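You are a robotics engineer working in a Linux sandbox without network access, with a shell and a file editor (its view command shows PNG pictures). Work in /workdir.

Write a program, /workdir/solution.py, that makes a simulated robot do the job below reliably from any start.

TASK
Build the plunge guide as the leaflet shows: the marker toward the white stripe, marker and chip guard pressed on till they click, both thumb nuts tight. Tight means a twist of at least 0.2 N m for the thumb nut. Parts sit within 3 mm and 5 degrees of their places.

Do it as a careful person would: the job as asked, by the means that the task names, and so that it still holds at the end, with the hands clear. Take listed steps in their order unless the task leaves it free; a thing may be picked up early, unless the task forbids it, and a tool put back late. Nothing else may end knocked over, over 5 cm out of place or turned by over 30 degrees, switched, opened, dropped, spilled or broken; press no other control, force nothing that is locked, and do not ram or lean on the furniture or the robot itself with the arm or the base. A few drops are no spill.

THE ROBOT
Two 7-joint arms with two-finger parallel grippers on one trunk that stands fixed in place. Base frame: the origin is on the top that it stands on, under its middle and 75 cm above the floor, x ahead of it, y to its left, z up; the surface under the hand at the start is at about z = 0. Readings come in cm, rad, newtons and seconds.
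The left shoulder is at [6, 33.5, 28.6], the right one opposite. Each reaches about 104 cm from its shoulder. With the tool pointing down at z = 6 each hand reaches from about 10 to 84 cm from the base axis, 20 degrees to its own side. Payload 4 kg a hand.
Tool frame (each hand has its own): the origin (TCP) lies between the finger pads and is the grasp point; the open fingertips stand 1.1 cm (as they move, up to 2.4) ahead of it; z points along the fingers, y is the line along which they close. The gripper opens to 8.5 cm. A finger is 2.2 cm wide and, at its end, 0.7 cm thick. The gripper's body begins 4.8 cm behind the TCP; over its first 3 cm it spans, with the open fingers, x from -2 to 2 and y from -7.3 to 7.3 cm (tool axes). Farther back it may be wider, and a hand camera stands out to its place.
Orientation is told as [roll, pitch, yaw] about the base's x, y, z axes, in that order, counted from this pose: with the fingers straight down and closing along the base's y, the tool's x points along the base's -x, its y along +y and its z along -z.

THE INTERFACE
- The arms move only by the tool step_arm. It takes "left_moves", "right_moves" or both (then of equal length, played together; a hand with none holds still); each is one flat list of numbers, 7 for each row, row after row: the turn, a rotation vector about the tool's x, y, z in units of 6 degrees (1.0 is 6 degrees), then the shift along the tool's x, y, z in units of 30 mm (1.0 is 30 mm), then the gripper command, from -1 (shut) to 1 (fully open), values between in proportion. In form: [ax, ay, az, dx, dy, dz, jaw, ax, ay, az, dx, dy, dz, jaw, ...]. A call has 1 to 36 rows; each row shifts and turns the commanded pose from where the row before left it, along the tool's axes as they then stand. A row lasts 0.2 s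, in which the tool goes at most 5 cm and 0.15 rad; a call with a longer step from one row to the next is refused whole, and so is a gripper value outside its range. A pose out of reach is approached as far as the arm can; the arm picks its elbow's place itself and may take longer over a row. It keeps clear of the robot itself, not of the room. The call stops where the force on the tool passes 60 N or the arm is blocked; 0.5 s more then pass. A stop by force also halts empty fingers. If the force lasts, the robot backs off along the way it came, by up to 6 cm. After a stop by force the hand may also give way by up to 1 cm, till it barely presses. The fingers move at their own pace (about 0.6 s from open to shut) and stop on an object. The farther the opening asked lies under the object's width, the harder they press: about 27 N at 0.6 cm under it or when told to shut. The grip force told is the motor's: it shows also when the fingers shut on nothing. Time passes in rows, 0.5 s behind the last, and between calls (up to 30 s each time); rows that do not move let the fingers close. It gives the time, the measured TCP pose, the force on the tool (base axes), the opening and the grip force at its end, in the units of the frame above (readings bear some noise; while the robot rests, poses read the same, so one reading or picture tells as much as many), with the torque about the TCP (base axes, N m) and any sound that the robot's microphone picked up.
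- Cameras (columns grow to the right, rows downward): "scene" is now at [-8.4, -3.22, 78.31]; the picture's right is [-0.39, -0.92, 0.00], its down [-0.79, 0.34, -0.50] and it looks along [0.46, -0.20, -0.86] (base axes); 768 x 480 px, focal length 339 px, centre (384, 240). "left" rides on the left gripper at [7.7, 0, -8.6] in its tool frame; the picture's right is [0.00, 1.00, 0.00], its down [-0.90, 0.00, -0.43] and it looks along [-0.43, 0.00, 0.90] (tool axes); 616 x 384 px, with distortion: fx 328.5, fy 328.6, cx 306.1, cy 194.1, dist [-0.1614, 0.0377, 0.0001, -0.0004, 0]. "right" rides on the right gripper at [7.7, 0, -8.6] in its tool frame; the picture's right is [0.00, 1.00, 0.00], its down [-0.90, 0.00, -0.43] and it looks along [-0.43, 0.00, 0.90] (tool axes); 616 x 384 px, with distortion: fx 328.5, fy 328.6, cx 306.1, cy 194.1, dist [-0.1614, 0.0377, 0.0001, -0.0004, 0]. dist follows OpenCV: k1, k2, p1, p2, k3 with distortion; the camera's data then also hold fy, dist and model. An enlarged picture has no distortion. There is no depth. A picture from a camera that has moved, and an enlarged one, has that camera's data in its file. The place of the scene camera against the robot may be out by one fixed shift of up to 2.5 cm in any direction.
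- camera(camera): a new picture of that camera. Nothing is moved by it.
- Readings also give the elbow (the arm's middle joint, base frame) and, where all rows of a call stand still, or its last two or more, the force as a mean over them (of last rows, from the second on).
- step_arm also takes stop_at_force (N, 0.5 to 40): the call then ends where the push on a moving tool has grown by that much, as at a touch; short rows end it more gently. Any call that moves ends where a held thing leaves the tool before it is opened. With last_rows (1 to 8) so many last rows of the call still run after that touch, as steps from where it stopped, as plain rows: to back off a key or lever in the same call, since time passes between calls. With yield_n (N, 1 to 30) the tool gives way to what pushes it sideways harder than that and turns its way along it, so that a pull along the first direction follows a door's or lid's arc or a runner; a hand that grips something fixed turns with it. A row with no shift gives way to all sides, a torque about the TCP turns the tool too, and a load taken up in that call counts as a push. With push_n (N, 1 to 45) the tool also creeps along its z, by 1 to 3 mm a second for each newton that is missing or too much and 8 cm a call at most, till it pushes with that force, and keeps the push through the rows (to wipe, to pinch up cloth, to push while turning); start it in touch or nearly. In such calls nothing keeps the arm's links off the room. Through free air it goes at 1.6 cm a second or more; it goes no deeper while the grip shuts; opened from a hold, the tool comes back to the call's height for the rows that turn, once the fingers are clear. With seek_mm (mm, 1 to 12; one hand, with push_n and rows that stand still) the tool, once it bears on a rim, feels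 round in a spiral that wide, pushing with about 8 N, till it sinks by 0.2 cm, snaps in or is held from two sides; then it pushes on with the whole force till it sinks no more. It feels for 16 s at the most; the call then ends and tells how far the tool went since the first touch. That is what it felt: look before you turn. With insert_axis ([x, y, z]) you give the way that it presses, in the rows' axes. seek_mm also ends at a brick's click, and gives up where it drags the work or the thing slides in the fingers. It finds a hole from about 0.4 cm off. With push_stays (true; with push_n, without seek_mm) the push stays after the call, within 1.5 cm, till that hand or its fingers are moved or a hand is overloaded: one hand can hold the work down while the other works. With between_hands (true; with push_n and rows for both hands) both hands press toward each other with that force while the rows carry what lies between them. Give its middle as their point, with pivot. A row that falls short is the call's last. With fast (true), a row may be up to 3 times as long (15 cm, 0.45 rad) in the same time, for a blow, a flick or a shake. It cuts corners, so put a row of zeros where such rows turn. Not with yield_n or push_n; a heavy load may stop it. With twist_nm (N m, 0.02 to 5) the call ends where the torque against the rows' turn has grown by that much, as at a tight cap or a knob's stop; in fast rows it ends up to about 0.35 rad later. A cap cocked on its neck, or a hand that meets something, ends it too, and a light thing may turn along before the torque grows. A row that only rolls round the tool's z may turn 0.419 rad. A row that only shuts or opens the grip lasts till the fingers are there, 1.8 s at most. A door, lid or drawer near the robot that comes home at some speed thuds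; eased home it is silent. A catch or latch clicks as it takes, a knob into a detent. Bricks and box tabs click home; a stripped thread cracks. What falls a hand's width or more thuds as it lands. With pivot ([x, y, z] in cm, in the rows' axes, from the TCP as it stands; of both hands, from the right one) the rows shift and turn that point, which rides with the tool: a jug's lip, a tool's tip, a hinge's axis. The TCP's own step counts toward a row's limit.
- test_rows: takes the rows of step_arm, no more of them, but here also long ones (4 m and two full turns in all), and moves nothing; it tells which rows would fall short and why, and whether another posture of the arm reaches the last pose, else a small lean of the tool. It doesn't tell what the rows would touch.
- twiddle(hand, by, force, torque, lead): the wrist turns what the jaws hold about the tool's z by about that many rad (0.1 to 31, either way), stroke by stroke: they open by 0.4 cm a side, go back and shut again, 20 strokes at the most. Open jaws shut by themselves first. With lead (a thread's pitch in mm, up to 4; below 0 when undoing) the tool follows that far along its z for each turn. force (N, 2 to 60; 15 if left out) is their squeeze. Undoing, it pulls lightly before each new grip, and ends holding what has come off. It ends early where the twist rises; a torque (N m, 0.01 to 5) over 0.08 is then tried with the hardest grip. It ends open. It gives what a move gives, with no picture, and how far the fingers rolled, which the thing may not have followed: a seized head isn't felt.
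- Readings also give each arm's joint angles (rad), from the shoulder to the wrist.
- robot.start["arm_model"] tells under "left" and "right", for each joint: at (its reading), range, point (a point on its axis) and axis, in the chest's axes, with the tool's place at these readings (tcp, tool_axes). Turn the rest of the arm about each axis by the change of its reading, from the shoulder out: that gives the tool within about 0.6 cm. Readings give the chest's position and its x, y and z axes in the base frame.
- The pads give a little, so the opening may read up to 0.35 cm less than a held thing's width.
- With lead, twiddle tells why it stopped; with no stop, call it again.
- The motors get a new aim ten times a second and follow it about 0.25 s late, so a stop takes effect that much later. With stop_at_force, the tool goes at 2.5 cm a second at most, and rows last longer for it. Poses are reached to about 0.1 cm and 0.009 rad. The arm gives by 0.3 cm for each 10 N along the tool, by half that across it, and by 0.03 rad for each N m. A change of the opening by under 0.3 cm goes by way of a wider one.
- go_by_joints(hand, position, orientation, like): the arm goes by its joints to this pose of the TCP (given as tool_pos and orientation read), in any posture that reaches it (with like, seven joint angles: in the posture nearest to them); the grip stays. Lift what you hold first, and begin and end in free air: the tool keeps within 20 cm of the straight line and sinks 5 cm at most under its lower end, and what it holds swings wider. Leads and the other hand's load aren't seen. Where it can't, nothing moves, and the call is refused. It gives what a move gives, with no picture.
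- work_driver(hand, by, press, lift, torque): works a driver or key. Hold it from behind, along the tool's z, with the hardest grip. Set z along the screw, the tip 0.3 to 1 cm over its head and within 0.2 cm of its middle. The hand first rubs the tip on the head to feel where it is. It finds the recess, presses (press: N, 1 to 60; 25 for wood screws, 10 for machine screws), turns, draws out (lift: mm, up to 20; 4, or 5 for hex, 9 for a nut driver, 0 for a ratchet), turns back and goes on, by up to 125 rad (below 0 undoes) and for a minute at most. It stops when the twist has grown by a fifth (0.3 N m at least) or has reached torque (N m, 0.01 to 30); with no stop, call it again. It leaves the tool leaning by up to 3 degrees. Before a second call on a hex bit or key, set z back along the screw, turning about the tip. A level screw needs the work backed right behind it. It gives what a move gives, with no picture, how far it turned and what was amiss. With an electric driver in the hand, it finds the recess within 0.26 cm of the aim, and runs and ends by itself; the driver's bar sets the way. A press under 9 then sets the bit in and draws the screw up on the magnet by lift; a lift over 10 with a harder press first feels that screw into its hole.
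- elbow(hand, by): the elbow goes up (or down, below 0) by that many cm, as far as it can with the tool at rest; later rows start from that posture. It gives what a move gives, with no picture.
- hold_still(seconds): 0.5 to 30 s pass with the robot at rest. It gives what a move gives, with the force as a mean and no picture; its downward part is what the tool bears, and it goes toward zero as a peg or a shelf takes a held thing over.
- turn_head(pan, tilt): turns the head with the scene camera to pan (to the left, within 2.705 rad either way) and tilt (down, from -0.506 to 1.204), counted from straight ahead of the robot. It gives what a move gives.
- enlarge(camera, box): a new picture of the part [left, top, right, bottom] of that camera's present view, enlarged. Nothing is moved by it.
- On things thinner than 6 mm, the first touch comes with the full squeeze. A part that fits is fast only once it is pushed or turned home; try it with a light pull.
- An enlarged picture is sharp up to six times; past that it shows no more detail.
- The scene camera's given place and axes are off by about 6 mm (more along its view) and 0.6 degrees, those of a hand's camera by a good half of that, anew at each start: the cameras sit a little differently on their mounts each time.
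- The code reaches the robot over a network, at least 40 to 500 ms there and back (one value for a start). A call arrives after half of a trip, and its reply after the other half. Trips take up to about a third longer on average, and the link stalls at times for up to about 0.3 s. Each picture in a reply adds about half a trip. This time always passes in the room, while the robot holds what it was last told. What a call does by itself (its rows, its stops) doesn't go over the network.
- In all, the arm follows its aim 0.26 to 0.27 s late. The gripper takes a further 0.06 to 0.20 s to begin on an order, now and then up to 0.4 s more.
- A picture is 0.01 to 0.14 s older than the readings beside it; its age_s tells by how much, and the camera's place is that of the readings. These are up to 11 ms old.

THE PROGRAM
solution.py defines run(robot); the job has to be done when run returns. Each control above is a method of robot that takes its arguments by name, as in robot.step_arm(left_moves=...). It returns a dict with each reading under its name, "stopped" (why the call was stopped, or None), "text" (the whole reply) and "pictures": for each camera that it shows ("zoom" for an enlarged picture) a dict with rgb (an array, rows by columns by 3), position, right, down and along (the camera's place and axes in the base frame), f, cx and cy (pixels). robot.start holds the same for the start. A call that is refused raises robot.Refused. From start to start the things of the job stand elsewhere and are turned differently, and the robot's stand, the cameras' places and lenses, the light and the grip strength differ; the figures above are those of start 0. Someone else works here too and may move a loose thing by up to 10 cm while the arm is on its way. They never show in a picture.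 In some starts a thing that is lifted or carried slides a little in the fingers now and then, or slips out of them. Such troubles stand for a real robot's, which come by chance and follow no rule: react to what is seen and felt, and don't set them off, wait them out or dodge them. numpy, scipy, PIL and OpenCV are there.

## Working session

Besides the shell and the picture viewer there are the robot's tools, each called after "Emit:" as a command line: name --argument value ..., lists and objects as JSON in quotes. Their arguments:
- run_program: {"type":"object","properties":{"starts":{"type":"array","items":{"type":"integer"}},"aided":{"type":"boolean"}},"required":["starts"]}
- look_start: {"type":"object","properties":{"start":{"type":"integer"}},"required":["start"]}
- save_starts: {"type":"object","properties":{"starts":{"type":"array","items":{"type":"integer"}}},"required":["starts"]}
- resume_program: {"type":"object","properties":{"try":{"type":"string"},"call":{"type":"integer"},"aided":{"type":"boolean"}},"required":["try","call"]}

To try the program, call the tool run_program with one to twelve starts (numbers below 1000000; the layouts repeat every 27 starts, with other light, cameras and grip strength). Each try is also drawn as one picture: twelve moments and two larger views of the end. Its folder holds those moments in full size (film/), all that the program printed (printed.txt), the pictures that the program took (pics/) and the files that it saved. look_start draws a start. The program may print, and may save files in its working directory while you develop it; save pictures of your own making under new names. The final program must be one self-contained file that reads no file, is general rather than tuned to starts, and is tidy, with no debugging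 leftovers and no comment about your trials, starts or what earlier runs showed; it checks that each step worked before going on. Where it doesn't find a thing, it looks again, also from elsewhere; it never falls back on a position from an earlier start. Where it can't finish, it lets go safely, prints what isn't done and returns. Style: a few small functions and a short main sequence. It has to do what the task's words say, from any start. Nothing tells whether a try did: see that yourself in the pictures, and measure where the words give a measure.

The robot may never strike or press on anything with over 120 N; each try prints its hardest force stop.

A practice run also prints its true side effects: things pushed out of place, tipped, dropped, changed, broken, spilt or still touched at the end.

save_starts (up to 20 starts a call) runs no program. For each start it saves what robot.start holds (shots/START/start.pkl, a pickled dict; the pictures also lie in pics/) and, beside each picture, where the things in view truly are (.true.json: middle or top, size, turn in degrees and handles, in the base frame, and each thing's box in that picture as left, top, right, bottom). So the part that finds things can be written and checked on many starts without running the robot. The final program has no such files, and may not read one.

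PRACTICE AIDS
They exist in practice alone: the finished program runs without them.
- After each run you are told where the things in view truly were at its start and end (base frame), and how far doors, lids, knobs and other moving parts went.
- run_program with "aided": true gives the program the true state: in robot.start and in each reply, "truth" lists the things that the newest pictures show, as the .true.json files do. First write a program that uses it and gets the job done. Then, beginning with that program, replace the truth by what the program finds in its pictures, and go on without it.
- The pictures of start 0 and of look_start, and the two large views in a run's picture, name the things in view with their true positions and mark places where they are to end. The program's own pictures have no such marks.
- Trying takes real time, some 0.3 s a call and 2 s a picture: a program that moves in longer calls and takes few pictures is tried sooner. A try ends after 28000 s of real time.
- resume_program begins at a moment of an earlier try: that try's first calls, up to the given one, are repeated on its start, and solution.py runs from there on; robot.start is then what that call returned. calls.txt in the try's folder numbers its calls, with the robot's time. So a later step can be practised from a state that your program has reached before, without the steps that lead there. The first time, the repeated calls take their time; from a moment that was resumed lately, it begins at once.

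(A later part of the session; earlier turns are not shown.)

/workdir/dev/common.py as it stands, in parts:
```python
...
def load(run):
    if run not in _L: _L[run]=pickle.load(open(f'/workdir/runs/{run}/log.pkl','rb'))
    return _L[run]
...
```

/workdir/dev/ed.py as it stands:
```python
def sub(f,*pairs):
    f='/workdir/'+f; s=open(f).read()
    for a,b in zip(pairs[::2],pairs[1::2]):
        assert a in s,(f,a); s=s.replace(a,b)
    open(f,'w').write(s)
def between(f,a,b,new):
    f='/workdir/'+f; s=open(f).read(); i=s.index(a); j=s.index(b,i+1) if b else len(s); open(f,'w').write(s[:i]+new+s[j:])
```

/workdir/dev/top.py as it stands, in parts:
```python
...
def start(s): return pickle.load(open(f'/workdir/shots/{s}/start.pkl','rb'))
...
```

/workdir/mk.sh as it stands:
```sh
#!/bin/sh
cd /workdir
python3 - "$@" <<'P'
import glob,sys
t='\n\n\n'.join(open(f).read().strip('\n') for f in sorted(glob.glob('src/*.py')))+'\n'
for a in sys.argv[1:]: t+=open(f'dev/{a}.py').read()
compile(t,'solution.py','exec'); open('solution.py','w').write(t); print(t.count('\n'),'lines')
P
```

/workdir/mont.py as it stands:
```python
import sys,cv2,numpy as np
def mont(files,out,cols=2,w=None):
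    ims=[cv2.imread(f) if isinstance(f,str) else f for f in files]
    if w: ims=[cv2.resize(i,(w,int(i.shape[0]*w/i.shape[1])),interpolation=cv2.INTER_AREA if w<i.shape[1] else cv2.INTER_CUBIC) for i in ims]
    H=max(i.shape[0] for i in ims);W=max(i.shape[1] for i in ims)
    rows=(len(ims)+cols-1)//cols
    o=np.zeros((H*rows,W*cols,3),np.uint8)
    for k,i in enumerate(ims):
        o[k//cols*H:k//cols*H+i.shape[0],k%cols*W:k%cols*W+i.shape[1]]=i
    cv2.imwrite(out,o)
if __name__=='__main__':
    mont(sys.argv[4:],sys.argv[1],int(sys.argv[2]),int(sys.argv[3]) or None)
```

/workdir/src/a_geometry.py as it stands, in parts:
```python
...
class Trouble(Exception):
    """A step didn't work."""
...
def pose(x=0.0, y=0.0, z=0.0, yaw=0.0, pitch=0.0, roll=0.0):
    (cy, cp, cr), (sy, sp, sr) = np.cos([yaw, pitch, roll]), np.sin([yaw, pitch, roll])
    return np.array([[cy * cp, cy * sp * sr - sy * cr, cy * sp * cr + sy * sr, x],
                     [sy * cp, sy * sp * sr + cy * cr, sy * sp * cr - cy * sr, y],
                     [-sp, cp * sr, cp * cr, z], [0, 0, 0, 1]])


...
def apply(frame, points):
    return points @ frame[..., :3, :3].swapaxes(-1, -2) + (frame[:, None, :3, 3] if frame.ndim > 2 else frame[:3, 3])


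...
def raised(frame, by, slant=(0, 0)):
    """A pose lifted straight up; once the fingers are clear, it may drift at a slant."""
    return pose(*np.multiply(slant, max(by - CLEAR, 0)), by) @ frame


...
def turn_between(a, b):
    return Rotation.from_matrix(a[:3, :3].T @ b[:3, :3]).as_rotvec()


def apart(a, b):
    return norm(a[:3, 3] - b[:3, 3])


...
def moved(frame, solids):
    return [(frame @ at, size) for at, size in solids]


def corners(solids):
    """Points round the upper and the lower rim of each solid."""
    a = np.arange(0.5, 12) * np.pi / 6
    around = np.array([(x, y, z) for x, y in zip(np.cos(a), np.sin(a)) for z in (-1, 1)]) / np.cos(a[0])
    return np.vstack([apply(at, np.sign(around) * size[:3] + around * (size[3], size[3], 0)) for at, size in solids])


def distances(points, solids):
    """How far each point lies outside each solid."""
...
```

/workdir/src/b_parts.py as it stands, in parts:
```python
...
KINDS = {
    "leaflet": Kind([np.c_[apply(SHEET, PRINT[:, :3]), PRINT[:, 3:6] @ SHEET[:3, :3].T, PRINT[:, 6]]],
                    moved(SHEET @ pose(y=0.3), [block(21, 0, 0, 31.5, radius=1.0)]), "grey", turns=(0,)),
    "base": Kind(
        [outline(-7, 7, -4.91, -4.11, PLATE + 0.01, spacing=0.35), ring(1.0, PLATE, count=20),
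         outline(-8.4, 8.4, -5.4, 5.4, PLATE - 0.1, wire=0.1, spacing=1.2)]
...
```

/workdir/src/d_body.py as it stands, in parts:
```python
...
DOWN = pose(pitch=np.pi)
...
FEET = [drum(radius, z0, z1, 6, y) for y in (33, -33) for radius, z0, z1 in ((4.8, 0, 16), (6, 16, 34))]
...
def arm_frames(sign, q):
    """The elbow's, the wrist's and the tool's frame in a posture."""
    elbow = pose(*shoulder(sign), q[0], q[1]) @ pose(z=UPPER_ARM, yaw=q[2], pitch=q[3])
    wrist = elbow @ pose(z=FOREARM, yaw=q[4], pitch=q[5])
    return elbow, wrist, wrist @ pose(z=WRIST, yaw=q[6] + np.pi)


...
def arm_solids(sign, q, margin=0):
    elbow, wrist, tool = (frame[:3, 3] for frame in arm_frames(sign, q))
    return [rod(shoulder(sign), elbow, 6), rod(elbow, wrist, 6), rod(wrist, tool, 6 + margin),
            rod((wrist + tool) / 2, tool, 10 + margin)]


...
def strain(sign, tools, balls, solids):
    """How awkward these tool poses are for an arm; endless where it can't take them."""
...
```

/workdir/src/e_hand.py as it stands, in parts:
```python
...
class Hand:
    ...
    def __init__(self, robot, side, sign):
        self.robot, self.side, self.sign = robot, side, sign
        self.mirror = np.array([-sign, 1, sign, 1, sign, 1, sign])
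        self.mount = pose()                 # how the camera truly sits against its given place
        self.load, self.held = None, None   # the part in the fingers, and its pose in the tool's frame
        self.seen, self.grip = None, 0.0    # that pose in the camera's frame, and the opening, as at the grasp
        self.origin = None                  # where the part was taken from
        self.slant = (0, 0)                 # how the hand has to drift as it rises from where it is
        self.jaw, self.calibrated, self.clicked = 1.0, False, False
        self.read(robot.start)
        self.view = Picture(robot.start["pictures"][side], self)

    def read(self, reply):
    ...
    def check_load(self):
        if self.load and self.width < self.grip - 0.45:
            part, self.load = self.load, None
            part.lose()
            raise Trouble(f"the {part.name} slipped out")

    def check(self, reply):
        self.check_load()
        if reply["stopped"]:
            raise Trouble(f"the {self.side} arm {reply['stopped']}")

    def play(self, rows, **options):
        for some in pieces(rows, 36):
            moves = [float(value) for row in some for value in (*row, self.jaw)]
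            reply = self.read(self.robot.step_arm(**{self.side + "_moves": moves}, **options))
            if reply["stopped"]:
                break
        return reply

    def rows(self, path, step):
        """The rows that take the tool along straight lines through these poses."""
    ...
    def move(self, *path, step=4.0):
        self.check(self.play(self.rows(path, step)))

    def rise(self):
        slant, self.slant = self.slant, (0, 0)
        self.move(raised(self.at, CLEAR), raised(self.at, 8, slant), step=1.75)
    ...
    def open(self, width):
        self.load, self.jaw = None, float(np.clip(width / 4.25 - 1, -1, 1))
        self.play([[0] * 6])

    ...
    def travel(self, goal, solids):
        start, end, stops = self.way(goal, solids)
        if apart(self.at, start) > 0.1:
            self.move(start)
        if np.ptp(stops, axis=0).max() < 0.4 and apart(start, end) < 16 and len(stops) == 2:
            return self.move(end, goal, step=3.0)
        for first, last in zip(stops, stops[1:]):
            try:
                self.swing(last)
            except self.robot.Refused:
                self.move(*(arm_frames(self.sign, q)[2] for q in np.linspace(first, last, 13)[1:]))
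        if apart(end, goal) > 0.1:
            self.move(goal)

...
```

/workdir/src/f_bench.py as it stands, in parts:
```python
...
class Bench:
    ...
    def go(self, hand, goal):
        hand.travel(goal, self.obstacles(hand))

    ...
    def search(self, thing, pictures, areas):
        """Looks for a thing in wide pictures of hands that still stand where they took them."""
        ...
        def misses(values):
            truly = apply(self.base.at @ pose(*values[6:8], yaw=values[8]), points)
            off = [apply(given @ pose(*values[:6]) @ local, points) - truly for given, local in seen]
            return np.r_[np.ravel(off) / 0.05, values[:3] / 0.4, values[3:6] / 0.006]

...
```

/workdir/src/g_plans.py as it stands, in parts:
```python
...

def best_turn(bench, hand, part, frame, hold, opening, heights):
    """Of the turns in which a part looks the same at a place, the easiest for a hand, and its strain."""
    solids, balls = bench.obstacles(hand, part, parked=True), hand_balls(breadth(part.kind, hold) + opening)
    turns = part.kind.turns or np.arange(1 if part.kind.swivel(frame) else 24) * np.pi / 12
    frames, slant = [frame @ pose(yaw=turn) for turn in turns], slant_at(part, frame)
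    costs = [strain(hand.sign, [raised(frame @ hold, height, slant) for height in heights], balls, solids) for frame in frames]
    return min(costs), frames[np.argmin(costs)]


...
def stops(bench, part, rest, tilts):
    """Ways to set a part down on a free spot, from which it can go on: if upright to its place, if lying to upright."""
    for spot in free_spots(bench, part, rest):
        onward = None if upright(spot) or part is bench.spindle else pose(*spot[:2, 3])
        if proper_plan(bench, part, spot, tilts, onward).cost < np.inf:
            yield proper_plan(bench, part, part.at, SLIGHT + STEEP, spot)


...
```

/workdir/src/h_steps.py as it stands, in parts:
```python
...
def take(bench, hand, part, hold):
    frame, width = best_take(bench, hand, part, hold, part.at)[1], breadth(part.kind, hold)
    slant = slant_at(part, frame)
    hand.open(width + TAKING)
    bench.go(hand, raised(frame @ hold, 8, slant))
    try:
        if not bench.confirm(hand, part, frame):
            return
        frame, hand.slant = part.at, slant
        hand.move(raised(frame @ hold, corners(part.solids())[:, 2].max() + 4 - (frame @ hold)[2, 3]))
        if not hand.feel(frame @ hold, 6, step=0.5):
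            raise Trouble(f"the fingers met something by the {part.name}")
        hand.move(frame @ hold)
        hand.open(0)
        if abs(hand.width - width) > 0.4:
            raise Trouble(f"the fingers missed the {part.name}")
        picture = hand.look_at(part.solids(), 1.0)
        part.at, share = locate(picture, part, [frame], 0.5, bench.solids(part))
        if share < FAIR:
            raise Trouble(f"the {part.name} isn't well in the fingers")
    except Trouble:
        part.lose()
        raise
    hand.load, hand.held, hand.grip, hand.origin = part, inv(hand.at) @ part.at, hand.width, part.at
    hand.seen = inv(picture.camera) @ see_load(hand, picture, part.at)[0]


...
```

```bash
cd /workdir; ./mk.sh >/dev/null; cat > /tmp/t.py <<'P'
exec(open('/workdir/dev/common.py').read())
D=pickle.load(open('/workdir/runs/021_start11/log.pkl','rb')); C=D['calls']
m=np.array([1,1,-1,1,-1,1,-1]); sign=-1
q0=m*C[642][2]['right_joint angles']; q1=m*np.array(C[643][1]['like']); qs=m*C[643][2]['right_joint angles']
print(q0.round(2),q1.round(2),qs.round(2),((qs-q0)/(q1-q0)).round(2),sep='\n')
r=C[639][2]; at=pose(*r['right_tool_pos'],*r['right_orientation'][::-1])@DOWN
held=inv(at)@D['fits'][348]['T']; pts=corners(moved(held,KINDS['bridge'].solids)); balls=np.c_[pts,np.full(len(pts),.3)]
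for t in np.linspace(0,1,13):
    q=q0+t*(q1-q0); T=arm_frames(sign,q)[2]; P=apply(T,pts)
    print(round(t,2),T[:3,3].round(1),distances(P,FEET[2:]).min().round(1),distances(P,arm_solids(sign,q)[:1]).min().round(1))
print(C[643][2]['text'][:300])
# how linear are the interrupted swings?
for f in glob.glob('/workdir/runs/0[12]*/log.pkl'):
    C=pickle.load(open(f,'rb')).get('calls',[])
    for i,(n,k,r) in enumerate(C):
        if n=='go_by_joints' and r.get('stopped') and 'like' in k:
            j=i-1
            while k['hand']+'_joint angles' not in C[j][2]: j-=1
            a=np.array(C[j][2][k['hand']+'_joint angles']); b=np.array(k['like']); c=np.array(r[k['hand']+'_joint angles']); d=b-a; t=(c-a)@d/(d@d)
            print(f[14:26],i+1,round(t,2),np.abs(c-a-t*d).max().round(2),r['stopped'][20:60])
P
python3 /tmp/t.py 2>&1 | tail -50
```

```text
[-2.01 -0.04 -0.13  2.03  0.16  1.46  0.48]
[ 1.36  0.44  0.    1.43 -0.07  1.62 -0.2 ]
[-0.71 -0.1   0.26  2.02  0.04  1.56  0.05]
[ 0.39 -0.13  3.03  0.    0.51  0.62  0.63]
0.0 [  0.6 -50.9  28.7] 5.7 5.9
0.08 [  5.  -53.1  28.9] 5.6 5.7
0.17 [ 10.2 -54.3  29.2] 5.9 5.9
0.25 [ 16.1 -53.9  29.3] 6.5 6.5
0.33 [ 22.1 -51.8  29.5] 7.4 7.4
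0.42 [ 27.8 -47.9  29.5] 8.6 8.6
0.5 [ 32.4 -42.2  29.6] 10.0 9.9
0.58 [ 35.6 -35.   29.5] 11.6 11.3
0.67 [ 36.6 -26.7  29.5] 13.3 12.8
0.75 [ 35.2 -18.   29.3] 14.9 14.1
0.83 [31.2 -9.5 29.1] 16.4 15.4
0.92 [24.7 -2.2 28.9] 18.0 16.6
1.0 [16.   3.2 28.6] 19.7 17.9
time_s: 1108.4
left_tool_pos: [39.96, 33.02, 50.01]
left_orientation: [0.0, 0.002, 3.14]
left_ft_force: [0.5, -0.1, 0.7]
left_ft_torque: [-0.01, 0.01, -0.03]
left_grip_width: 4.07
left_gripper_force: 0.0
left_joint angles: [0.009, 0.103, 0.016, 1.127, -0.002, 1.911, 0.007]
left_elbow: [10.2, 33.54, 
012_start10/ 285 0.6 0.02 : the held thing left the tool; the comm
020_start11/ 91 0.7 0.04  the arm was blocked (upper arm on somet
020_start11/ 188 0.97 0.08 : the arm was blocked; the commanded pos
020_start11/ 385 0.58 0.01  the arm was blocked (upper arm on somet
020_start11/ 405 0.14 0.08  the arm was blocked (forearm on somethi
020_start11/ 408 0.03 0.01  the arm was blocked (forearm on somethi
020_start11/ 502 0.49 0.01 : the force on the tool passed its limit
021_start11/ 644 0.38 0.34 : the held thing left the tool; the comm
018_start24/ 131 -0.0 0.0 : the held thing left the tool; the comm
018_start24/ 198 0.96 0.01 : the held thing left the tool; the comm
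013_start2/l 223 0.7 0.01 : the held thing left the tool; the comm
015_start3/l 104 0.98 0.02 : the held thing left the tool; the comm
```

```bash
cd /workdir; grep -h "out of reach" runs/01[2-9]*/log.txt runs/02*/log.txt | grep -o "row 1: [^;]*;\|([^;]*; short by [0-9.]* cm" | sed 's/row [0-9]*: //' | sort | uniq -c | sort -rn | head; grep -l "out of reach" runs/01[2-9]*/log.txt runs/02*/log.txt; python3 - <<'P'
import sys; sys.path.insert(0,'dev')
from ed import *
sub('src/e_hand.py','''        for first, last in zip(stops, stops[1:]):
            try:''','''        legs = [np.linspace(a, b, int(np.abs(b - a)[:6].max() / 1.4) + 2) for a, b in zip(stops, stops[1:])]
        for first, last in (pair for leg in legs for pair in zip(leg, leg[1:])):
            try:''',
'''        self.check(self.play(self.rows(path, step)))
''','''        self.check(self.play(self.rows(path, step)))
        if apart(self.at, path[-1]) > 1.5:
            raise Trouble(f"the {self.side} arm can't reach so far")
''',
'''        self.check_load()
        return not reply["stopped"]''','''        self.check_load()
        return not reply["stopped"] and apart(self.at, goal) < 1.5''',
'''        self.slant = (0, 0)                 # how the hand has to drift as it rises from where it is
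''','''        self.slant = (0, 0)                 # how the hand has to drift as it rises from where it is
        self.misses = []                    # the poses in which it failed to take a part
''')
sub('src/g_plans.py','''    costs = [strain(hand.sign, [raised(frame @ hold, height, slant) for height in heights], balls, solids) for frame in frames]
''','''    costs = [strain(hand.sign, [raised(frame @ hold, height, slant) for height in heights], balls, solids)
             + doubt(hand, frame @ hold) for frame in frames]
''','''def best_turn(''','''def doubt(hand, tool):
    """What speaks against a pose much like one in which a hand has failed."""
    alike = sum(apart(tool, miss) < 2.2 and norm(turn_between(tool, miss)) < 0.25 for miss in hand.misses)
    return 6 * alike if alike < 2 else np.inf


def best_turn(''')
sub('src/h_steps.py','''    bench.go(hand, raised(frame @ hold, 8, slant))
    try:
        if not''','''    hand.misses.append(frame @ hold)
    bench.go(hand, raised(frame @ hold, 8, slant))
    try:
        if not''','''    hand.load, hand.held, hand.grip''','''    hand.misses.pop()
    hand.load, hand.held, hand.grip''')
P
grep -n "def take" -A32 src/h_steps.py
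```

```text
     18 (the arm would meet the robot's body; short by 0.5 cm
      9 (the arm would meet the robot's body; short by 3.4 cm
      7 (the arm would meet the robot's body; short by 3.3 cm
      5 (the arm would meet the robot's body; short by 3.9 cm
      5 (the arm would meet the robot's body; short by 3.5 cm
      4 (the arm would meet the robot's body; short by 3.8 cm
      4 (the arm would meet the robot's body; short by 0.4 cm
      4 (joint 4 at its end (1 is at the shoulder); short by 1.7 cm
      4 (joint 4 at its end (1 is at the shoulder); short by 0.8 cm
      3 (joint 6 at its end (1 is at the shoulder); short by 0.9 cm
runs/012_start4/log.txt
runs/012_start5/log.txt
runs/012_start6/log.txt
runs/012_start7/log.txt
runs/015_start5/log.txt
runs/015_start7/log.txt
runs/015_start8/log.txt
runs/018_start18/log.txt
runs/018_start23/log.txt
runs/018_start25/log.txt
runs/020_start11/log.txt
runs/021_start11/log.txt
runs/021_start7/log.txt
14:def take(bench, hand, part, hold):
15-    frame, width = best_take(bench, hand, part, hold, part.at)[1], breadth(part.kind, hold)
16-    slant = slant_at(part, frame)
17-    hand.open(width + TAKING)
18-    hand.misses.append(frame @ hold)
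19-    bench.go(hand, raised(frame @ hold, 8, slant))
20-    try:
21-        if not bench.confirm(hand, part, frame):
22-            return
23-        frame, hand.slant = part.at, slant
24-        hand.move(raised(frame @ hold, corners(part.solids())[:, 2].max() + 4 - (frame @ hold)[2, 3]))
25-        if not hand.feel(frame @ hold, 6, step=0.5):
26-            raise Trouble(f"the fingers met something by the {part.name}")
27-        hand.move(frame @ hold)
28-        hand.open(0)
29-        if abs(hand.width - width) > 0.4:
30-            raise Trouble(f"the fingers missed the {part.name}")
31-        picture = hand.look_at(part.solids(), 1.0)
32-        part.at, share = locate(picture, part, [frame], 0.5, bench.solids(part))
33-        if share < FAIR:
34-            raise Trouble(f"the {part.name} isn't well in the fingers")
35-    except Trouble:
36-        part.lose()
37-        raise
38-    hand.misses.pop()
39-    hand.load, hand.held, hand.grip, hand.origin = part, inv(hand.at) @ part.at, hand.width, part.at
40-    hand.seen = inv(picture.camera) @ see_load(hand, picture, part.at)[0]
41-
42-
43-def review_hold(hand):
44-    """Sees whether the load has slid or tipped in the fingers since the grasp."""
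45-    part, picture = hand.load, hand.look_at(hand.load.solids(), 1.0)
46-    before = picture.camera @ hand.seen
```

```bash
cd /workdir; for r in 015_start5 015_start7 015_start8 018_start18 018_start23 018_start25 021_start7; do echo == $r; grep -A1 "out of reach" runs/$r/log.txt | cut -c1-260 | head -8; done
```

```text
== 015_start5
[59 133s]   > step_arm right hand out of reach, approached as far as the arm can: row 2 (row 2: the arm would meet the other arm; short by 2.2 cm and 0.0 rad)
[63 139s]   fit#36 drill bush r 1.00 at [ 41.89 -14.19   2.96] p0 d [ 0.01  0.   -0.01] [ 0.   0.1 -0. ] true-off [-0.    0.   -0.04] tilt 0
== 015_start7
[1 2s]   > step_arm left hand out of reach, approached as far as the arm can: row 4 (row 4: joint 6 at its end (1 is at the shoulder); short by 0.9 cm and 0.035 rad)
[9 25s]   fit#0 base l 0.87 at [ 23.06 -11.01  -0.42] p0 d [-0.01  0.06  0.08] [ 0.1 -0.3 -0.1] true-off [-0.03 -0.16 -0.42] tilt 0 yaw -0.1
== 015_start8
[267 417s]   > step_arm left hand out of reach, approached as far as the arm can: row 4 (row 4: joint 4 at its end (1 is at the shoulder); short by 1.3 cm and 0.0 rad)
[267 417s] set_down left done w 4.24 q [-1.2  1.2  0.   0.  -0.   1.9 -1.2] cpu 1.3
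[269 419s]   > step_arm left hand out of reach, approached as far as the arm can: row 2 (row 2: joint 4 at its end (1 is at the shoulder); short by 1.1 cm and 0.0 rad)
[270 420s]   > step_arm left hand out of reach, approached as far as the arm can: row 1 (row 1: joint 4 at its end (1 is at the shoulder); short by 1.8 cm and 0.0 rad)
[275 430s]   fit#89 base l 0.87 at [25.57  2.25  0.  ] p0 d [-0.03  0.04  0.  ] [0. 0. 0.] true-off [-0.03 -0.05  0.  ] tilt 0 yaw -0.1
--
[295 466s]   > step_arm left hand out of reach, approached as far as the arm can: row 4 (row 4: joint 4 at its end (1 is at the shoulder); short by 2.9 cm and 0.0 rad)
[295 466s] set_down left done w 4.36 q [-1.2  1.3  0.1  0.  -0.1  1.8 -1.2] cpu 1.5
== 018_start18
[228 379s]   > step_arm left hand out of reach, approached as far as the arm can: row 2 (row 2: the arm would meet the other arm; short by 3.0 cm and 0.0 rad)
[230 390s]   fit#83 base l 0.84 at [22.97  9.42  0.  ] p0 d [ 0.01 -0.05  0.  ] [0.  0.  0.2] 
== 018_start23
[2 3s]   > step_arm right hand out of reach, approached as far as the arm can: row 4 (row 4: joint 6 at its end (1 is at the shoulder); short by 1.3 cm and 0.0 rad)
[9 24s]   fit#0 base l 0.98 at [26.62 18.99 -0.31] p0 d [-0.02 -0.1  -0.31] [-0.1  0.1 -0.1] 
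== 018_start25
[2 3s]   > step_arm right hand out of reach, approached as far as the arm can: row 5 (row 5: joint 6 at its end (1 is at the shoulder); short by 1.7 cm and 0.0 rad)
[9 24s]   fit#0 base l 0.95 at [22.93 19.75  0.27] p0 d [-0.01  0.09  0.27] [-0.  -0.1 -0.2] 
== 021_start7
[1 2s]   > step_arm left hand out of reach, approached as far as the arm can: row 4 (row 4: joint 6 at its end (1 is at the shoulder); short by 0.9 cm and 0.035 rad)
[9 26s]   fit#0 base l 0.85 at [ 23.13 -10.93  -0.39] p0 d [-0.02  0.02  0.1 ] [ 0.1 -0.2 -0.1] true-off [ 0.02 -0.1  -0.39] tilt 0 yaw -0.1
```

```bash
cd /workdir; python3 - <<'P'
import sys; sys.path.insert(0,'dev')
from ed import *
sub('src/e_hand.py','''        if apart(self.at, path[-1]) > 1.5:
            raise Trouble(f"the {self.side} arm can't reach so far")
''','')
sub('src/h_steps.py','the fingers met something by the','the fingers don\'t get down to the')
P
./mk.sh wrap quick drop
```

```text
1483 lines
```

Emit:
run_program --starts '[27,28,29,30,31,32,33,34,35,36]' --aided true

```text
start 27: the program ran to its end; ended at 1608 s after 675 calls; force stops 0; side effects: none; picture: runs/022_start27/film.png
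truly, at the start (base frame, cm): plunge guide base middle [27.4, -0.9, 8.6], turned -59.0 degrees; drill bush middle [12.7, 8.2, 1.4], turned -89.0 degrees; green spring middle [34.3, 14.3, 2.8], turned -78.0 degrees; green spring middle [39.4, 17.2, 2.8], turned -45.0 degrees; guide carriage middle [8.2, -13.9, 1.5], turned -124.0 degrees; flanged bearing middle [27.4, 27.3, 1.2], turned -72.0 degrees; drill spindle middle [36.2, 26.1, 7.8], turned -66.0 degrees; guide bridge middle [28.2, -32.7, 1.6], turned -25.0 degrees; chip guard middle [24.6, 17.3, 1.7], turned -121.0 degrees; thumb nut middle [39.7, -12.7, 0.9], turned -93.0 degrees; thumb nut middle [33.3, -22.5, 0.9], turned -89.0 degrees; spindle stand middle [36.3, 26.0, 3.0], turned -66.0 degrees; leaflet middle [53.6, -8.7, 13.3], turned -92.0 degrees; bridge rest middle [28.2, -32.7, 0.5], turned -27.0 degrees
truly, at the end (base frame, cm): plunge guide base middle [27.4, -0.9, 8.6], turned -59.0 degrees; drill bush middle [27.4, -1.2, 2.8], turned -98.0 degrees; green spring middle [34.3, 14.3, 2.8], turned -78.0 degrees; green spring middle [39.4, 17.2, 2.8], turned -45.0 degrees; guide carriage middle [8.2, -13.9, 1.5], turned -124.0 degrees; flanged bearing middle [27.4, 27.3, 1.2], turned -72.0 degrees; drill spindle middle [36.2, 26.1, 7.8], turned -66.0 degrees; guide bridge middle [28.2, -32.7, 1.6], turned -25.0 degrees; chip guard middle [24.6, 17.3, 1.7], turned -121.0 degrees; tracking marker middle [15.9, -44.4, 1.7], turned -80.0 degrees; thumb nut middle [39.7, -12.7, 0.9], turned -93.0 degrees; thumb nut middle [33.3, -22.5, 0.9], turned -89.0 degrees
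trouble: the drill bush slipped out
trouble: the drill bush isn't where it was
trouble: the drill bush isn't where it was
trouble: the drill bush isn't where it was
trouble: the drill bush isn't where it was
trouble: the drill bush isn't where it was
trouble: the drill bush isn't where it was
trouble: the drill bush isn't where it was
trouble: the drill bush isn't where it was
trouble: the drill bush isn't where it was
trouble: the drill bush isn't where it was
trouble: the drill bush isn't where it was
trouble: the drill bush isn't where it was
the drill bush can't be fitted; not done: drill bush, chip guard, spring, spring, carriage, marker, bearing, spindle, bridge, thumb nut, thumb nut

start 28: the program ran to its end; ended at 1368 s after 889 calls; force stops 0; side effects: none; picture: runs/022_start28/film.png
truly, at the start (base frame, cm): plunge guide base middle [21.8, 0.5, 8.6], turned -97.0 degrees; drill bush middle [12.3, 6.8, 1.4], turned -95.0 degrees; green spring middle [28.7, 14.6, 2.8], turned -65.0 degrees; green spring middle [16.8, 14.4, 2.8], turned -56.0 degrees; guide carriage middle [16.8, -18.8, 1.5], turned -73.0 degrees; flanged bearing middle [10.7, 22.7, 1.2], turned -69.0 degrees; drill spindle middle [27.2, 32.2, 7.8], turned -83.0 degrees; guide bridge middle [29.5, -36.9, 1.6], turned -16.0 degrees; chip guard middle [9.0, 14.4, 1.7], turned -108.0 degrees; tracking marker middle [13.3, -31.4, 1.7], turned -84.0 degrees; thumb nut middle [29.0, -13.3, 0.9], turned -87.0 degrees; thumb nut middle [26.9, -22.4, 0.9], turned -69.0 degrees; leaflet middle [50.3, -2.6, 13.3], turned -111.0 degrees; spindle stand middle [27.2, 32.1, 3.0], turned -83.0 degrees
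truly, at the end (base frame, cm): plunge guide base middle [21.8, 0.5, 8.6], turned -97.0 degrees; drill bush middle [21.9, 0.5, 1.8], turned -148.0 degrees; green spring middle [21.2, -5.0, 4.6], turned -66.0 degrees; green spring middle [22.6, 5.9, 4.6], turned -74.0 degrees; guide carriage middle [20.3, 0.7, 8.8], turned -97.0 degrees; flanged bearing middle [21.9, 0.5, 10.3], turned 10.0 degrees; drill spindle middle [21.9, 0.5, 9.7], turned -157.0 degrees; guide bridge middle [21.9, 0.5, 15.6], turned -97.0 degrees; chip guard middle [21.8, 0.5, 3.5], turned -160.0 degrees; tracking marker middle [17.9, 1.0, 10.2], turned 75.0 degrees; thumb nut middle [23.2, 4.1, 17.1], turned -85.0 degrees; thumb nut middle [26.9, -22.4, 0.9], turned -69.0 degrees
trouble: the marker slipped out
trouble: the thumb nut slipped out
trouble: the thumb nut wasn't found
trouble: the thumb nut wasn't found
trouble: the thumb nut wasn't found
trouble: the thumb nut wasn't found
trouble: the thumb nut wasn't found
trouble: the thumb nut wasn't found
trouble: the thumb nut wasn't found
trouble: the thumb nut wasn't found
trouble: the thumb nut wasn't found
trouble: the thumb nut wasn't found
trouble: the thumb nut wasn't found
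trouble: the thumb nut wasn't found
trouble: the thumb nut wasn't found
the thumb nut can't be fitted; not done: thumb nut, thumb nut

start 29: the program ran to its end; ended at 922 s after 492 calls; force stops 0; side effects: none; picture: runs/022_start29/film.png
truly, at the start (base frame, cm): plunge guide base middle [23.5, -1.7, 8.6], turned -97.0 degrees; drill bush middle [21.4, 14.2, 1.4], turned -82.0 degrees; green spring middle [27.3, 14.9, 2.8], turned -83.0 degrees; green spring middle [29.9, 19.4, 2.8], turned -10.0 degrees; guide carriage middle [19.0, -21.0, 1.5], turned -80.0 degrees; flanged bearing middle [11.6, 26.1, 1.2], turned -118.0 degrees; drill spindle middle [30.5, 27.4, 7.8], turned -110.0 degrees; guide bridge middle [19.7, -34.2, 1.6], turned 12.0 degrees; chip guard middle [9.8, 11.5, 1.7], turned -90.0 degrees; tracking marker middle [27.7, -28.4, 1.7], turned -94.0 degrees; thumb nut middle [30.4, -16.4, 0.9], turned -101.0 degrees; thumb nut middle [31.9, -22.2, 0.9], turned -105.0 degrees; leaflet middle [52.5, 0.8, 13.3], turned -72.0 degrees; spindle stand middle [30.5, 27.3, 3.0], turned -110.0 degrees
truly, at the end (base frame, cm): plunge guide base middle [23.4, -1.7, 8.6], turned -97.0 degrees; drill bush middle [23.4, -1.7, 1.8], turned -103.0 degrees; green spring middle [24.0, 3.8, 4.6], turned -65.0 degrees; green spring middle [22.8, -7.1, 4.6], turned 0.0 degrees; guide carriage middle [21.8, -1.5, 8.8], turned -97.0 degrees; flanged bearing middle [23.4, -1.7, 10.3], turned 8.0 degrees; drill spindle middle [23.4, -1.7, 9.7], turned 125.0 degrees; guide bridge middle [23.5, -1.7, 15.6], turned -97.0 degrees; chip guard middle [23.4, -1.7, 3.5], turned -142.0 degrees; tracking marker middle [19.5, -1.2,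 10.2], turned 179.0 degrees; thumb nut middle [24.1, 3.8, 17.7], turned -163.0 degrees; thumb nut middle [22.8, -7.2, 17.7], turned -103.0 degrees
trouble: the marker slipped out
trouble: the spindle slipped out
trouble: the spindle isn't seen in its place
trouble: the thumb nut slipped out
trouble: the fingers missed the thumb nut

start 30: the program ran to its end; ended at 1326 s after 630 calls; force stops 0; side effects: none; picture: runs/022_start30/film.png
truly, at the start (base frame, cm): plunge guide base middle [23.4, 8.2, 8.6], turned -93.0 degrees; drill bush middle [12.4, 10.6, 1.4], turned -65.0 degrees; green spring middle [22.5, 22.0, 2.8], turned -72.0 degrees; green spring middle [33.1, 18.4, 2.8], turned -25.0 degrees; guide carriage middle [22.6, -10.0, 1.5], turned -93.0 degrees; drill spindle middle [37.1, 34.4, 7.8], turned -52.0 degrees; guide bridge middle [28.3, -24.3, 1.6], turned 12.0 degrees; chip guard middle [8.0, 18.7, 1.7], turned -96.0 degrees; tracking marker middle [13.1, -27.7, 1.7], turned -127.0 degrees; thumb nut middle [34.2, -2.3, 0.9], turned -106.0 degrees; thumb nut middle [30.4, -7.7, 0.9], turned -82.0 degrees; leaflet middle [51.8, 4.4, 13.3], turned -102.0 degrees; spindle stand middle [37.2, 34.3, 3.0], turned -52.0 degrees; bridge rest middle [28.3, -24.3, 0.5], turned 10.0 degrees
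truly, at the end (base frame, cm): plunge guide base middle [23.4, 8.2, 8.6], turned -93.0 degrees; drill bush middle [23.4, 8.2, 1.8], turned -115.0 degrees; green spring middle [23.7, 13.6, 4.6], turned -71.0 degrees; green spring middle [23.1, 2.7, 4.6], turned -6.0 degrees; guide carriage middle [21.8, 8.3, 8.8], turned -93.0 degrees; flanged bearing middle [23.4, 8.1, 10.3], turned -138.0 degrees; drill spindle middle [23.4, 8.1, 9.7], turned -123.0 degrees; guide bridge middle [23.4, 8.2, 15.6], turned -93.0 degrees; chip guard middle [23.4, 8.2, 3.5], turned -84.0 degrees; tracking marker middle [19.4, 8.4, 10.2], turned -147.0 degrees; thumb nut middle [34.2, -2.3, 0.9], turned -106.0 degrees; thumb nut middle [30.6, 7.8, 1.3], turned 151.0 degrees
trouble: the fingers missed the drill bush
trouble: the marker slipped out
trouble: the thumb nut slipped out
trouble: the fingers missed the thumb nut
trouble: the fingers missed the thumb nut
trouble: the fingers missed the thumb nut
trouble: the fingers missed the thumb nut
trouble: the fingers missed the thumb nut
trouble: the fingers missed the thumb nut
trouble: the fingers missed the thumb nut
trouble: the fingers missed the thumb nut
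trouble: the fingers missed the thumb nut
trouble: the fingers missed the thumb nut
trouble: the fingers missed the thumb nut
trouble: the fingers missed the thumb nut
trouble: the fingers missed the thumb nut
the thumb nut can't be fitted; not done: thumb nut, thumb nut

start 31: the program ran to its end; ended at 1029 s after 569 calls; force stops 0; side effects: none; picture: runs/022_start31/film.png
truly, at the start (base frame, cm): plunge guide base middle [20.9, 19.7, 8.6], turned -92.0 degrees; drill bush middle [15.4, 34.1, 1.4], turned -101.0 degrees; green spring middle [30.4, 19.5, 2.8], turned -69.0 degrees; green spring middle [21.1, 34.3, 2.8], turned -19.0 degrees; guide carriage middle [16.6, 1.1, 1.5], turned -111.0 degrees; drill spindle middle [38.4, 34.8, 7.8], turned -51.0 degrees; guide bridge middle [20.1, -12.1, 1.6], turned -12.0 degrees; chip guard middle [23.8, 44.2, 1.7], turned -103.0 degrees; tracking marker middle [11.3, -22.7, 1.7], turned -85.0 degrees; thumb nut middle [29.9, 6.8, 0.9], turned -98.0 degrees; thumb nut middle [31.6, -5.4, 0.9], turned -86.0 degrees; leaflet middle [48.0, 5.0, 13.3], turned -94.0 degrees; spindle stand middle [38.5, 34.7, 3.0], turned -51.0 degrees; bridge rest middle [20.1, -12.1, 0.5], turned -14.0 degrees
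truly, at the end (base frame, cm): plunge guide base middle [20.9, 19.7, 8.6], turned -92.0 degrees; drill bush middle [20.9, 19.7, 1.8], turned -121.0 degrees; green spring middle [21.2, 25.2, 4.6], turned -69.0 degrees; green spring middle [20.7, 14.2, 4.6], turned -59.0 degrees; guide carriage middle [19.3, 19.8, 8.8], turned -92.0 degrees; flanged bearing middle [20.9, 19.7, 10.3], turned 120.0 degrees; drill spindle middle [20.9, 19.7, 9.7], turned -92.0 degrees; guide bridge middle [20.8, 19.7, 15.6], turned -92.0 degrees; chip guard middle [20.9, 19.7, 3.5], turned 149.0 degrees; tracking marker middle [16.9, 19.9, 10.2], turned 138.0 degrees; thumb nut middle [20.7, 14.2, 17.7], turned -38.0 degrees; thumb nut middle [21.1, 25.2, 17.7], turned -6.0 degrees
trouble: the drill bush slipped out
trouble: the marker slipped out

start 32: the program ran to its end; ended at 758 s after 437 calls; force stops 0; side effects: none; picture: runs/022_start32/film.png
truly, at the start (base frame, cm): plunge guide base middle [26.5, 18.1, 8.6], turned -80.0 degrees; drill bush middle [14.0, 26.7, 1.4], turned -80.0 degrees; green spring middle [30.8, 30.6, 2.8], turned -75.0 degrees; green spring middle [20.8, 33.1, 2.8], turned 8.0 degrees; guide carriage middle [16.0, -0.8, 1.5], turned -86.0 degrees; drill spindle middle [36.4, 43.8, 7.8], turned -85.0 degrees; guide bridge middle [25.9, -16.2, 1.6], turned -4.0 degrees; chip guard middle [26.5, 41.2, 1.7], turned -54.0 degrees; tracking marker middle [30.7, -10.6, 1.7], turned -119.0 degrees; thumb nut middle [30.8, 4.0, 0.9], turned -121.0 degrees; thumb nut middle [30.2, -4.7, 0.9], turned -101.0 degrees; leaflet middle [50.5, 14.9, 13.3], turned -103.0 degrees; spindle stand middle [36.4, 43.7, 3.0], turned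 -85.0 degrees; bridge rest middle [25.9, -16.2, 0.5], turned -6.0 degrees
truly, at the end (base frame, cm): plunge guide base middle [26.4, 18.1, 8.6], turned -81.0 degrees; drill bush middle [26.5, 18.1, 1.8], turned -53.0 degrees; green spring middle [27.3, 12.7, 4.6], turned -79.0 degrees; green spring middle [25.6, 23.5, 4.6], turned -1.0 degrees; guide carriage middle [24.9, 17.8, 8.8], turned -81.0 degrees; flanged bearing middle [26.5, 18.1, 10.3], turned 175.0 degrees; drill spindle middle [26.5, 18.1, 9.7], turned -142.0 degrees; guide bridge middle [26.5, 18.2, 15.6], turned -81.0 degrees; chip guard middle [26.4, 18.1, 3.5], turned -73.0 degrees; tracking marker middle [22.5, 17.4, 10.2], turned -152.0 degrees; thumb nut middle [25.5, 23.5, 17.7], turned -116.0 degrees; thumb nut middle [27.3, 12.7, 17.7], turned -6.0 degrees
trouble: the marker slipped out
trouble: the thumb nut slipped out

start 33: the program ran to its end; ended at 3255 s after 1267 calls; force stops 0; side effects: none; picture: runs/022_start33/film.png
truly, at the start (base frame, cm): plunge guide base middle [26.0, 19.8, 8.6], turned -91.0 degrees; drill bush middle [16.3, 28.2, 1.4], turned -114.0 degrees; green spring middle [33.3, 34.0, 2.8], turned -71.0 degrees; green spring middle [21.5, 35.2, 2.8], turned 2.0 degrees; guide carriage middle [12.4, 10.5, 1.5], turned -89.0 degrees; drill spindle middle [36.3, 48.0, 7.8], turned -107.0 degrees; guide bridge middle [29.8, -13.2, 1.6], turned 0.0 degrees; chip guard middle [24.9, 44.9, 1.7], turned -64.0 degrees; tracking marker middle [12.8, -20.3, 1.7], turned -104.0 degrees; thumb nut middle [25.8, 7.7, 0.9], turned -85.0 degrees; thumb nut middle [28.5, 2.8, 0.9], turned -55.0 degrees; spindle stand middle [36.3, 47.9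, 3.0], turned -107.0 degrees; leaflet middle [51.7, 19.3, 13.3], turned -100.0 degrees; bridge rest middle [29.8, -13.2, 0.5], turned -2.0 degrees
truly, at the end (base frame, cm): plunge guide base middle [26.0, 19.8, 8.6], turned -91.0 degrees; drill bush middle [26.0, 19.7, 1.8], turned -130.0 degrees; green spring middle [25.9, 14.3, 4.6], turned -128.0 degrees; green spring middle [26.0, 25.3, 4.6], turned 152.0 degrees; guide carriage middle [24.4, 19.8, 8.8], turned -91.0 degrees; flanged bearing middle [26.0, 19.8, 10.3], turned 94.0 degrees; drill spindle middle [26.0, 19.8, 9.7], turned 165.0 degrees; guide bridge middle [27.4, 5.7, 1.4], turned 22.0 degrees; chip guard middle [26.0, 19.8, 3.5], turned 40.0 degrees; tracking marker middle [22.0, 19.8, 10.2], turned -89.0 degrees; thumb nut middle [25.7, 9.8, 0.9], turned -80.0 degrees; thumb nut middle [28.3, 3.2, 1.2], turned -54.0 degrees
trouble: the spring slipped out
trouble: the bridge slipped out
trouble: the bridge isn't where it was
trouble: the bridge wasn't found
trouble: the bridge wasn't found
trouble: the bridge wasn't found
trouble: the bridge wasn't found
trouble: the bridge wasn't found
trouble: the bridge wasn't found
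trouble: the bridge wasn't found
trouble: the bridge wasn't found
trouble: the bridge wasn't found
trouble: the bridge wasn't found
trouble: the bridge wasn't found
trouble: the bridge wasn't found
the bridge can't be fitted; not done: bridge, thumb nut, thumb nut

start 34: the program ran to its end; ended at 3876 s after 1288 calls; force stops 0; side effects: none; picture: runs/022_start34/film.png
truly, at the start (base frame, cm): plunge guide base middle [23.1, -10.8, 8.6], turned -108.0 degrees; drill bush middle [7.8, -6.2, 1.4], turned -73.0 degrees; green spring middle [34.1, -5.8, 2.8], turned -88.0 degrees; green spring middle [25.8, 11.5, 2.8], turned 1.0 degrees; guide carriage middle [18.6, -32.8, 1.5], turned -96.0 degrees; flanged bearing middle [7.5, 15.6, 1.2], turned -62.0 degrees; drill spindle middle [33.6, 18.9, 7.8], turned -125.0 degrees; guide bridge middle [37.7, -43.0, 1.6], turned 16.0 degrees; chip guard middle [18.1, 6.4, 1.7], turned -64.0 degrees; tracking marker middle [24.5, -53.1, 1.7], turned -68.0 degrees; thumb nut middle [31.6, -26.7, 0.9], turned -93.0 degrees; thumb nut middle [31.4, -33.5, 0.9], turned -64.0 degrees; leaflet middle [51.6, -14.8, 13.3], turned -96.0 degrees; bridge rest middle [37.7, -43.0, 0.5], turned 14.0 degrees; spindle stand middle [33.5, 18.8, 3.0], turned -125.0 degrees
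truly, at the end (base frame, cm): plunge guide base middle [23.1, -10.8, 8.6], turned -108.0 degrees; drill bush middle [23.1, -10.8, 1.8], turned -76.0 degrees; green spring middle [24.8, -5.6, 4.6], turned -85.0 degrees; green spring middle [21.4, -16.0, 4.6], turned -116.0 degrees; guide carriage middle [21.6, -10.3, 8.8], turned -108.0 degrees; flanged bearing middle [23.1, -10.8, 10.3], turned -109.0 degrees; drill spindle middle [27.4, -7.0, 8.8], turned -129.0 degrees; guide bridge middle [37.7, -43.0, 1.6], turned 16.0 degrees; chip guard middle [23.1, -10.8, 3.5], turned -68.0 degrees; tracking marker middle [19.3, -9.6, 10.2], turned -41.0 degrees; thumb nut middle [31.6, -26.7, 0.9], turned -93.0 degrees; thumb nut middle [31.4, -33.5, 0.9], turned -64.0 degrees
trouble: the spring slipped out
trouble: the spring doesn't go home
trouble: the spindle slipped out
trouble: the spindle wasn't found
trouble: the spindle wasn't found
trouble: the spindle wasn't found
trouble: the spindle isn't where it was
trouble: the spindle isn't where it was
trouble: the spindle isn't where it was
trouble: the spindle wasn't found
trouble: the spindle isn't where it was
trouble: the spindle wasn't found
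trouble: the spindle wasn't found
trouble: the spindle wasn't found
trouble: the spindle wasn't found
trouble: the spindle isn't where it was
the spindle can't be fitted; not done: spindle, bridge, thumb nut, thumb nut

start 35: the program ran to its end; ended at 3092 s after 1945 calls; force stops 0; side effects: guide spindle was dropped, not set down; guide nut was dropped, not set down; guide bridge was dropped, not set down; picture: runs/022_start35/film.png
truly, at the start (base frame, cm): plunge guide base middle [25.6, 2.3, 8.6], turned -88.0 degrees; drill bush middle [22.0, 15.4, 1.4], turned -61.0 degrees; green spring middle [16.6, 19.6, 2.8], turned -56.0 degrees; green spring middle [29.8, 23.7, 2.8], turned 12.0 degrees; guide carriage middle [22.0, -16.4, 1.5], turned -88.0 degrees; flanged bearing middle [17.3, 36.6, 1.2], turned -101.0 degrees; drill spindle middle [32.0, 33.3, 7.8], turned -57.0 degrees; guide bridge middle [33.6, -31.6, 1.6], turned 1.0 degrees; chip guard middle [8.5, 14.9, 1.7], turned -58.0 degrees; tracking marker middle [30.6, -25.2, 1.7], turned -61.0 degrees; thumb nut middle [29.8, -12.0, 0.9], turned -72.0 degrees; thumb nut middle [35.5, -13.5, 0.9], turned -119.0 degrees; leaflet middle [49.0, 1.9, 13.3], turned -91.0 degrees; spindle stand middle [32.0, 33.2, 3.0], turned -57.0 degrees; bridge rest middle [33.6, -31.6, 0.5], turned -1.0 degrees
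truly, at the end (base frame, cm): plunge guide base middle [25.6, 2.2, 8.6], turned -88.0 degrees; drill bush middle [25.7, 2.2, 1.8], turned -89.0 degrees; green spring middle [25.4, 7.8, 4.6], turned -79.0 degrees; green spring middle [25.9, -3.3, 4.6], turned 27.0 degrees; guide carriage middle [24.0, 2.2, 8.8], turned -88.0 degrees; flanged bearing middle [25.6, 2.3, 10.3], turned -141.0 degrees; drill spindle middle [25.6, 2.3, 9.7], turned 90.0 degrees; guide bridge middle [25.1, 2.3, 17.2], turned -94.0 degrees; chip guard middle [25.6, 2.2, 3.5], turned -100.0 degrees; tracking marker middle [21.6, 2.1, 10.2], turned -89.0 degrees; thumb nut middle [25.4, 7.8, 18.0], turned -64.0 degrees; thumb nut middle [35.4, -14.1, 0.9], turned -121.0 degrees
trouble: the left arm has no free way
trouble: the spindle slipped out
trouble: the spindle isn't well in the fingers
trouble: the bridge slipped out
trouble: the fingers don't get down to the bridge
trouble: the fingers don't get down to the bridge
trouble: the fingers don't get down to the bridge
trouble: the fingers don't get down to the bridge
trouble: the fingers don't get down to the bridge
trouble: the fingers missed the bridge
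trouble: the fingers don't get down to the bridge
trouble: the fingers don't get down to the bridge
trouble: the fingers don't get down to the bridge
trouble: the fingers missed the bridge
trouble: the thumb nut slipped out
trouble: the fingers don't get down to the thumb nut
trouble: the thumb nut isn't where it was
trouble: the base isn't where it was
trouble: the base isn't where it was
trouble: the base isn't where it was
trouble: the base isn't where it was
trouble: the base isn't where it was
trouble: the base isn't where it was
trouble: the base isn't where it was
trouble: the base isn't where it was
trouble: the base isn't where it was
trouble: the base isn't where it was
trouble: the base isn't where it was
trouble: the base isn't where it was
trouble: the base isn't where it was
trouble: the base isn't where it was
the thumb nut can't be fitted; not done: thumb nut

start 36: the program ran to its end; ended at 1200 s after 502 calls; force stops 0; side effects: none; picture: runs/022_start36/film.png
truly, at the start (base frame, cm): plunge guide base middle [20.0, 19.5, 8.6], turned -70.0 degrees; drill bush middle [19.7, 33.3, 1.4], turned -107.0 degrees; green spring middle [32.1, 24.4, 2.8], turned -60.0 degrees; green spring middle [28.6, 36.4, 2.8], turned -50.0 degrees; guide carriage middle [12.1, -2.7, 1.5], turned -78.0 degrees; flanged bearing middle [21.4, 50.0, 1.2], turned -101.0 degrees; drill spindle middle [30.6, 49.6, 7.8], turned -71.0 degrees; guide bridge middle [13.2, -16.2, 1.6], turned 4.0 degrees; chip guard middle [21.7, 39.9, 1.7], turned -67.0 degrees; tracking marker middle [25.7, -15.2, 1.7], turned -89.0 degrees; thumb nut middle [21.7, 2.2, 0.9], turned -59.0 degrees; thumb nut middle [32.1, -2.0, 0.9], turned -52.0 degrees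; spindle stand middle [30.7, 49.5, 3.0], turned -71.0 degrees; leaflet middle [52.0, 32.0, 13.3], turned -96.0 degrees
truly, at the end (base frame, cm): plunge guide base middle [20.0, 19.5, 8.6], turned -70.0 degrees; drill bush middle [20.1, 19.6, 1.8], turned -58.0 degrees; green spring middle [18.2, 24.8, 4.6], turned -88.0 degrees; green spring middle [21.9, 14.3, 4.6], turned -42.0 degrees; guide carriage middle [18.6, 19.0, 8.8], turned -70.0 degrees; flanged bearing middle [20.0, 19.5, 11.3], turned -104.0 degrees; drill spindle middle [30.6, 49.6, 7.8], turned -71.0 degrees; guide bridge middle [13.2, -16.2, 1.6], turned 4.0 degrees; chip guard middle [20.0, 19.5, 3.5], turned -92.0 degrees; tracking marker middle [16.3, 18.2, 10.2], turned 51.0 degrees; thumb nut middle [21.7, 2.2, 0.9], turned -59.0 degrees; thumb nut middle [32.1, -2.0, 0.9], turned -52.0 degrees
trouble: the spring slipped out
trouble: the marker slipped out
trouble: the bearing slipped out
trouble: the bearing isn't where it was
trouble: the bearing isn't where it was
trouble: the bearing isn't where it was
trouble: no hand can take the bearing to its place
trouble: no hand can take the bearing to its place
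trouble: no hand can take the bearing to its place
trouble: no hand can take the bearing to its place
trouble: no hand can take the bearing to its place
trouble: no hand can take the bearing to its place
trouble: no hand can take the bearing to its place
trouble: no hand can take the bearing to its place
trouble: no hand can take the bearing to its place
trouble: no hand can take the bearing to its place
the bearing can't be fitted; not done: bearing, spindle, bridge, thumb nut, thumb nut
```

```bash
cd /workdir; cat > dev/land.py <<'P'
import pickle,glob,numpy as np,re,sys
tot=0
for f in sorted(glob.glob('/workdir/runs/0*/log.pkl')):
    run=f.split('/')[-2]
    if run[:3]<'010' or 'DROP' in open(f[:-3]+'txt').read(): continue
    D=pickle.load(open(f,'rb')); C=D.get('calls'); 
    if not C: continue
    log=open(f[:-3]+'txt').read(); tot+=len(re.findall(r'take \w+ [\w ]+ done',log))
    b=next((x['T'] for x in D['fits'] if x['name']=='base' and x['share']>0.7),None)
    for m in re.finditer(r'\[(\d+) (\d+)s\] RELEASE the ([\w ]+) slipped out',log):
        i=int(m[1]); n,k,r=C[i-1]; side='left' if 'left_moves' in k or k.get('hand')=='left' else 'right'
        p=np.array(r[side+'_tool_pos']); tk=re.findall(r'\[(\d+) (\d+)s\] take \w+ [\w ]+ done',log[:m.start()])[-1]
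        rest=log[m.end():]; fm=re.search(r'fit#\d+ '+m[3]+r' . (0\.[7-9]\d|1\.00) at (\[[^\]]*\]) p(\d+)',rest)
        print(run,m[3],n,'t',int(m[2])-int(tk[1]),'tcp-base',(p[:2]-b[:2,3]).round(),'z',round(p[2]),'->',(np.array(fm[2][1:-1].split(),float)-b[:3,3]).round() if fm else None,fm and fm[3])
print(tot,'takes')
P
python3 dev/land.py
```

```text
015_start10 carriage step_arm t 6 tcp-base [-10. -15.] z 23 -> [-11. -15.   0.] 0
015_start2 carriage step_arm t 2 tcp-base [ -9. -16.] z 12 -> [-11. -16.   0.] 0
015_start3 spring go_by_joints t 4 tcp-base [-9.  8.] z 27 -> [ 3. 14. -0.] 0
015_start3 bridge step_arm t 2 tcp-base [  5. -32.] z 12 -> [  5. -32.   1.] 0
018_start17 drill bush step_arm t 3 tcp-base [ -3. -18.] z 13 -> [ -7. -20.   0.] 0
018_start18 carriage step_arm t 3 tcp-base [ -2. -23.] z 12 -> [ -2. -23.   0.] 0
018_start19 drill bush step_arm t 2 tcp-base [10.  3.] z 12 -> [11.  1.  1.] 72
018_start19 bearing step_arm t 3 tcp-base [-10.  30.] z 12 -> [-2. -6.  3.] 72
018_start24 spring go_by_joints t 4 tcp-base [-8.  9.] z 27 -> [-5. 17.  1.] 90
018_start24 spring go_by_joints t 4 tcp-base [-6.  6.] z 26 -> [ 1. 18.  1.] 90
021_start11 spring step_arm t 3 tcp-base [ 7. 17.] z 14 -> [ 3. 18.  1.] 90
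021_start11 carriage step_arm t 2 tcp-base [13.  8.] z 12 -> [12.  8.  0.] 0
021_start11 bridge step_arm t 3 tcp-base [ -3. -33.] z 12 -> [ -3. -32.   1.] 0
021_start11 bridge go_by_joints t 8 tcp-base [ 13. -21.] z 30 -> [  6. -20.   0.] 0
459 takes
```

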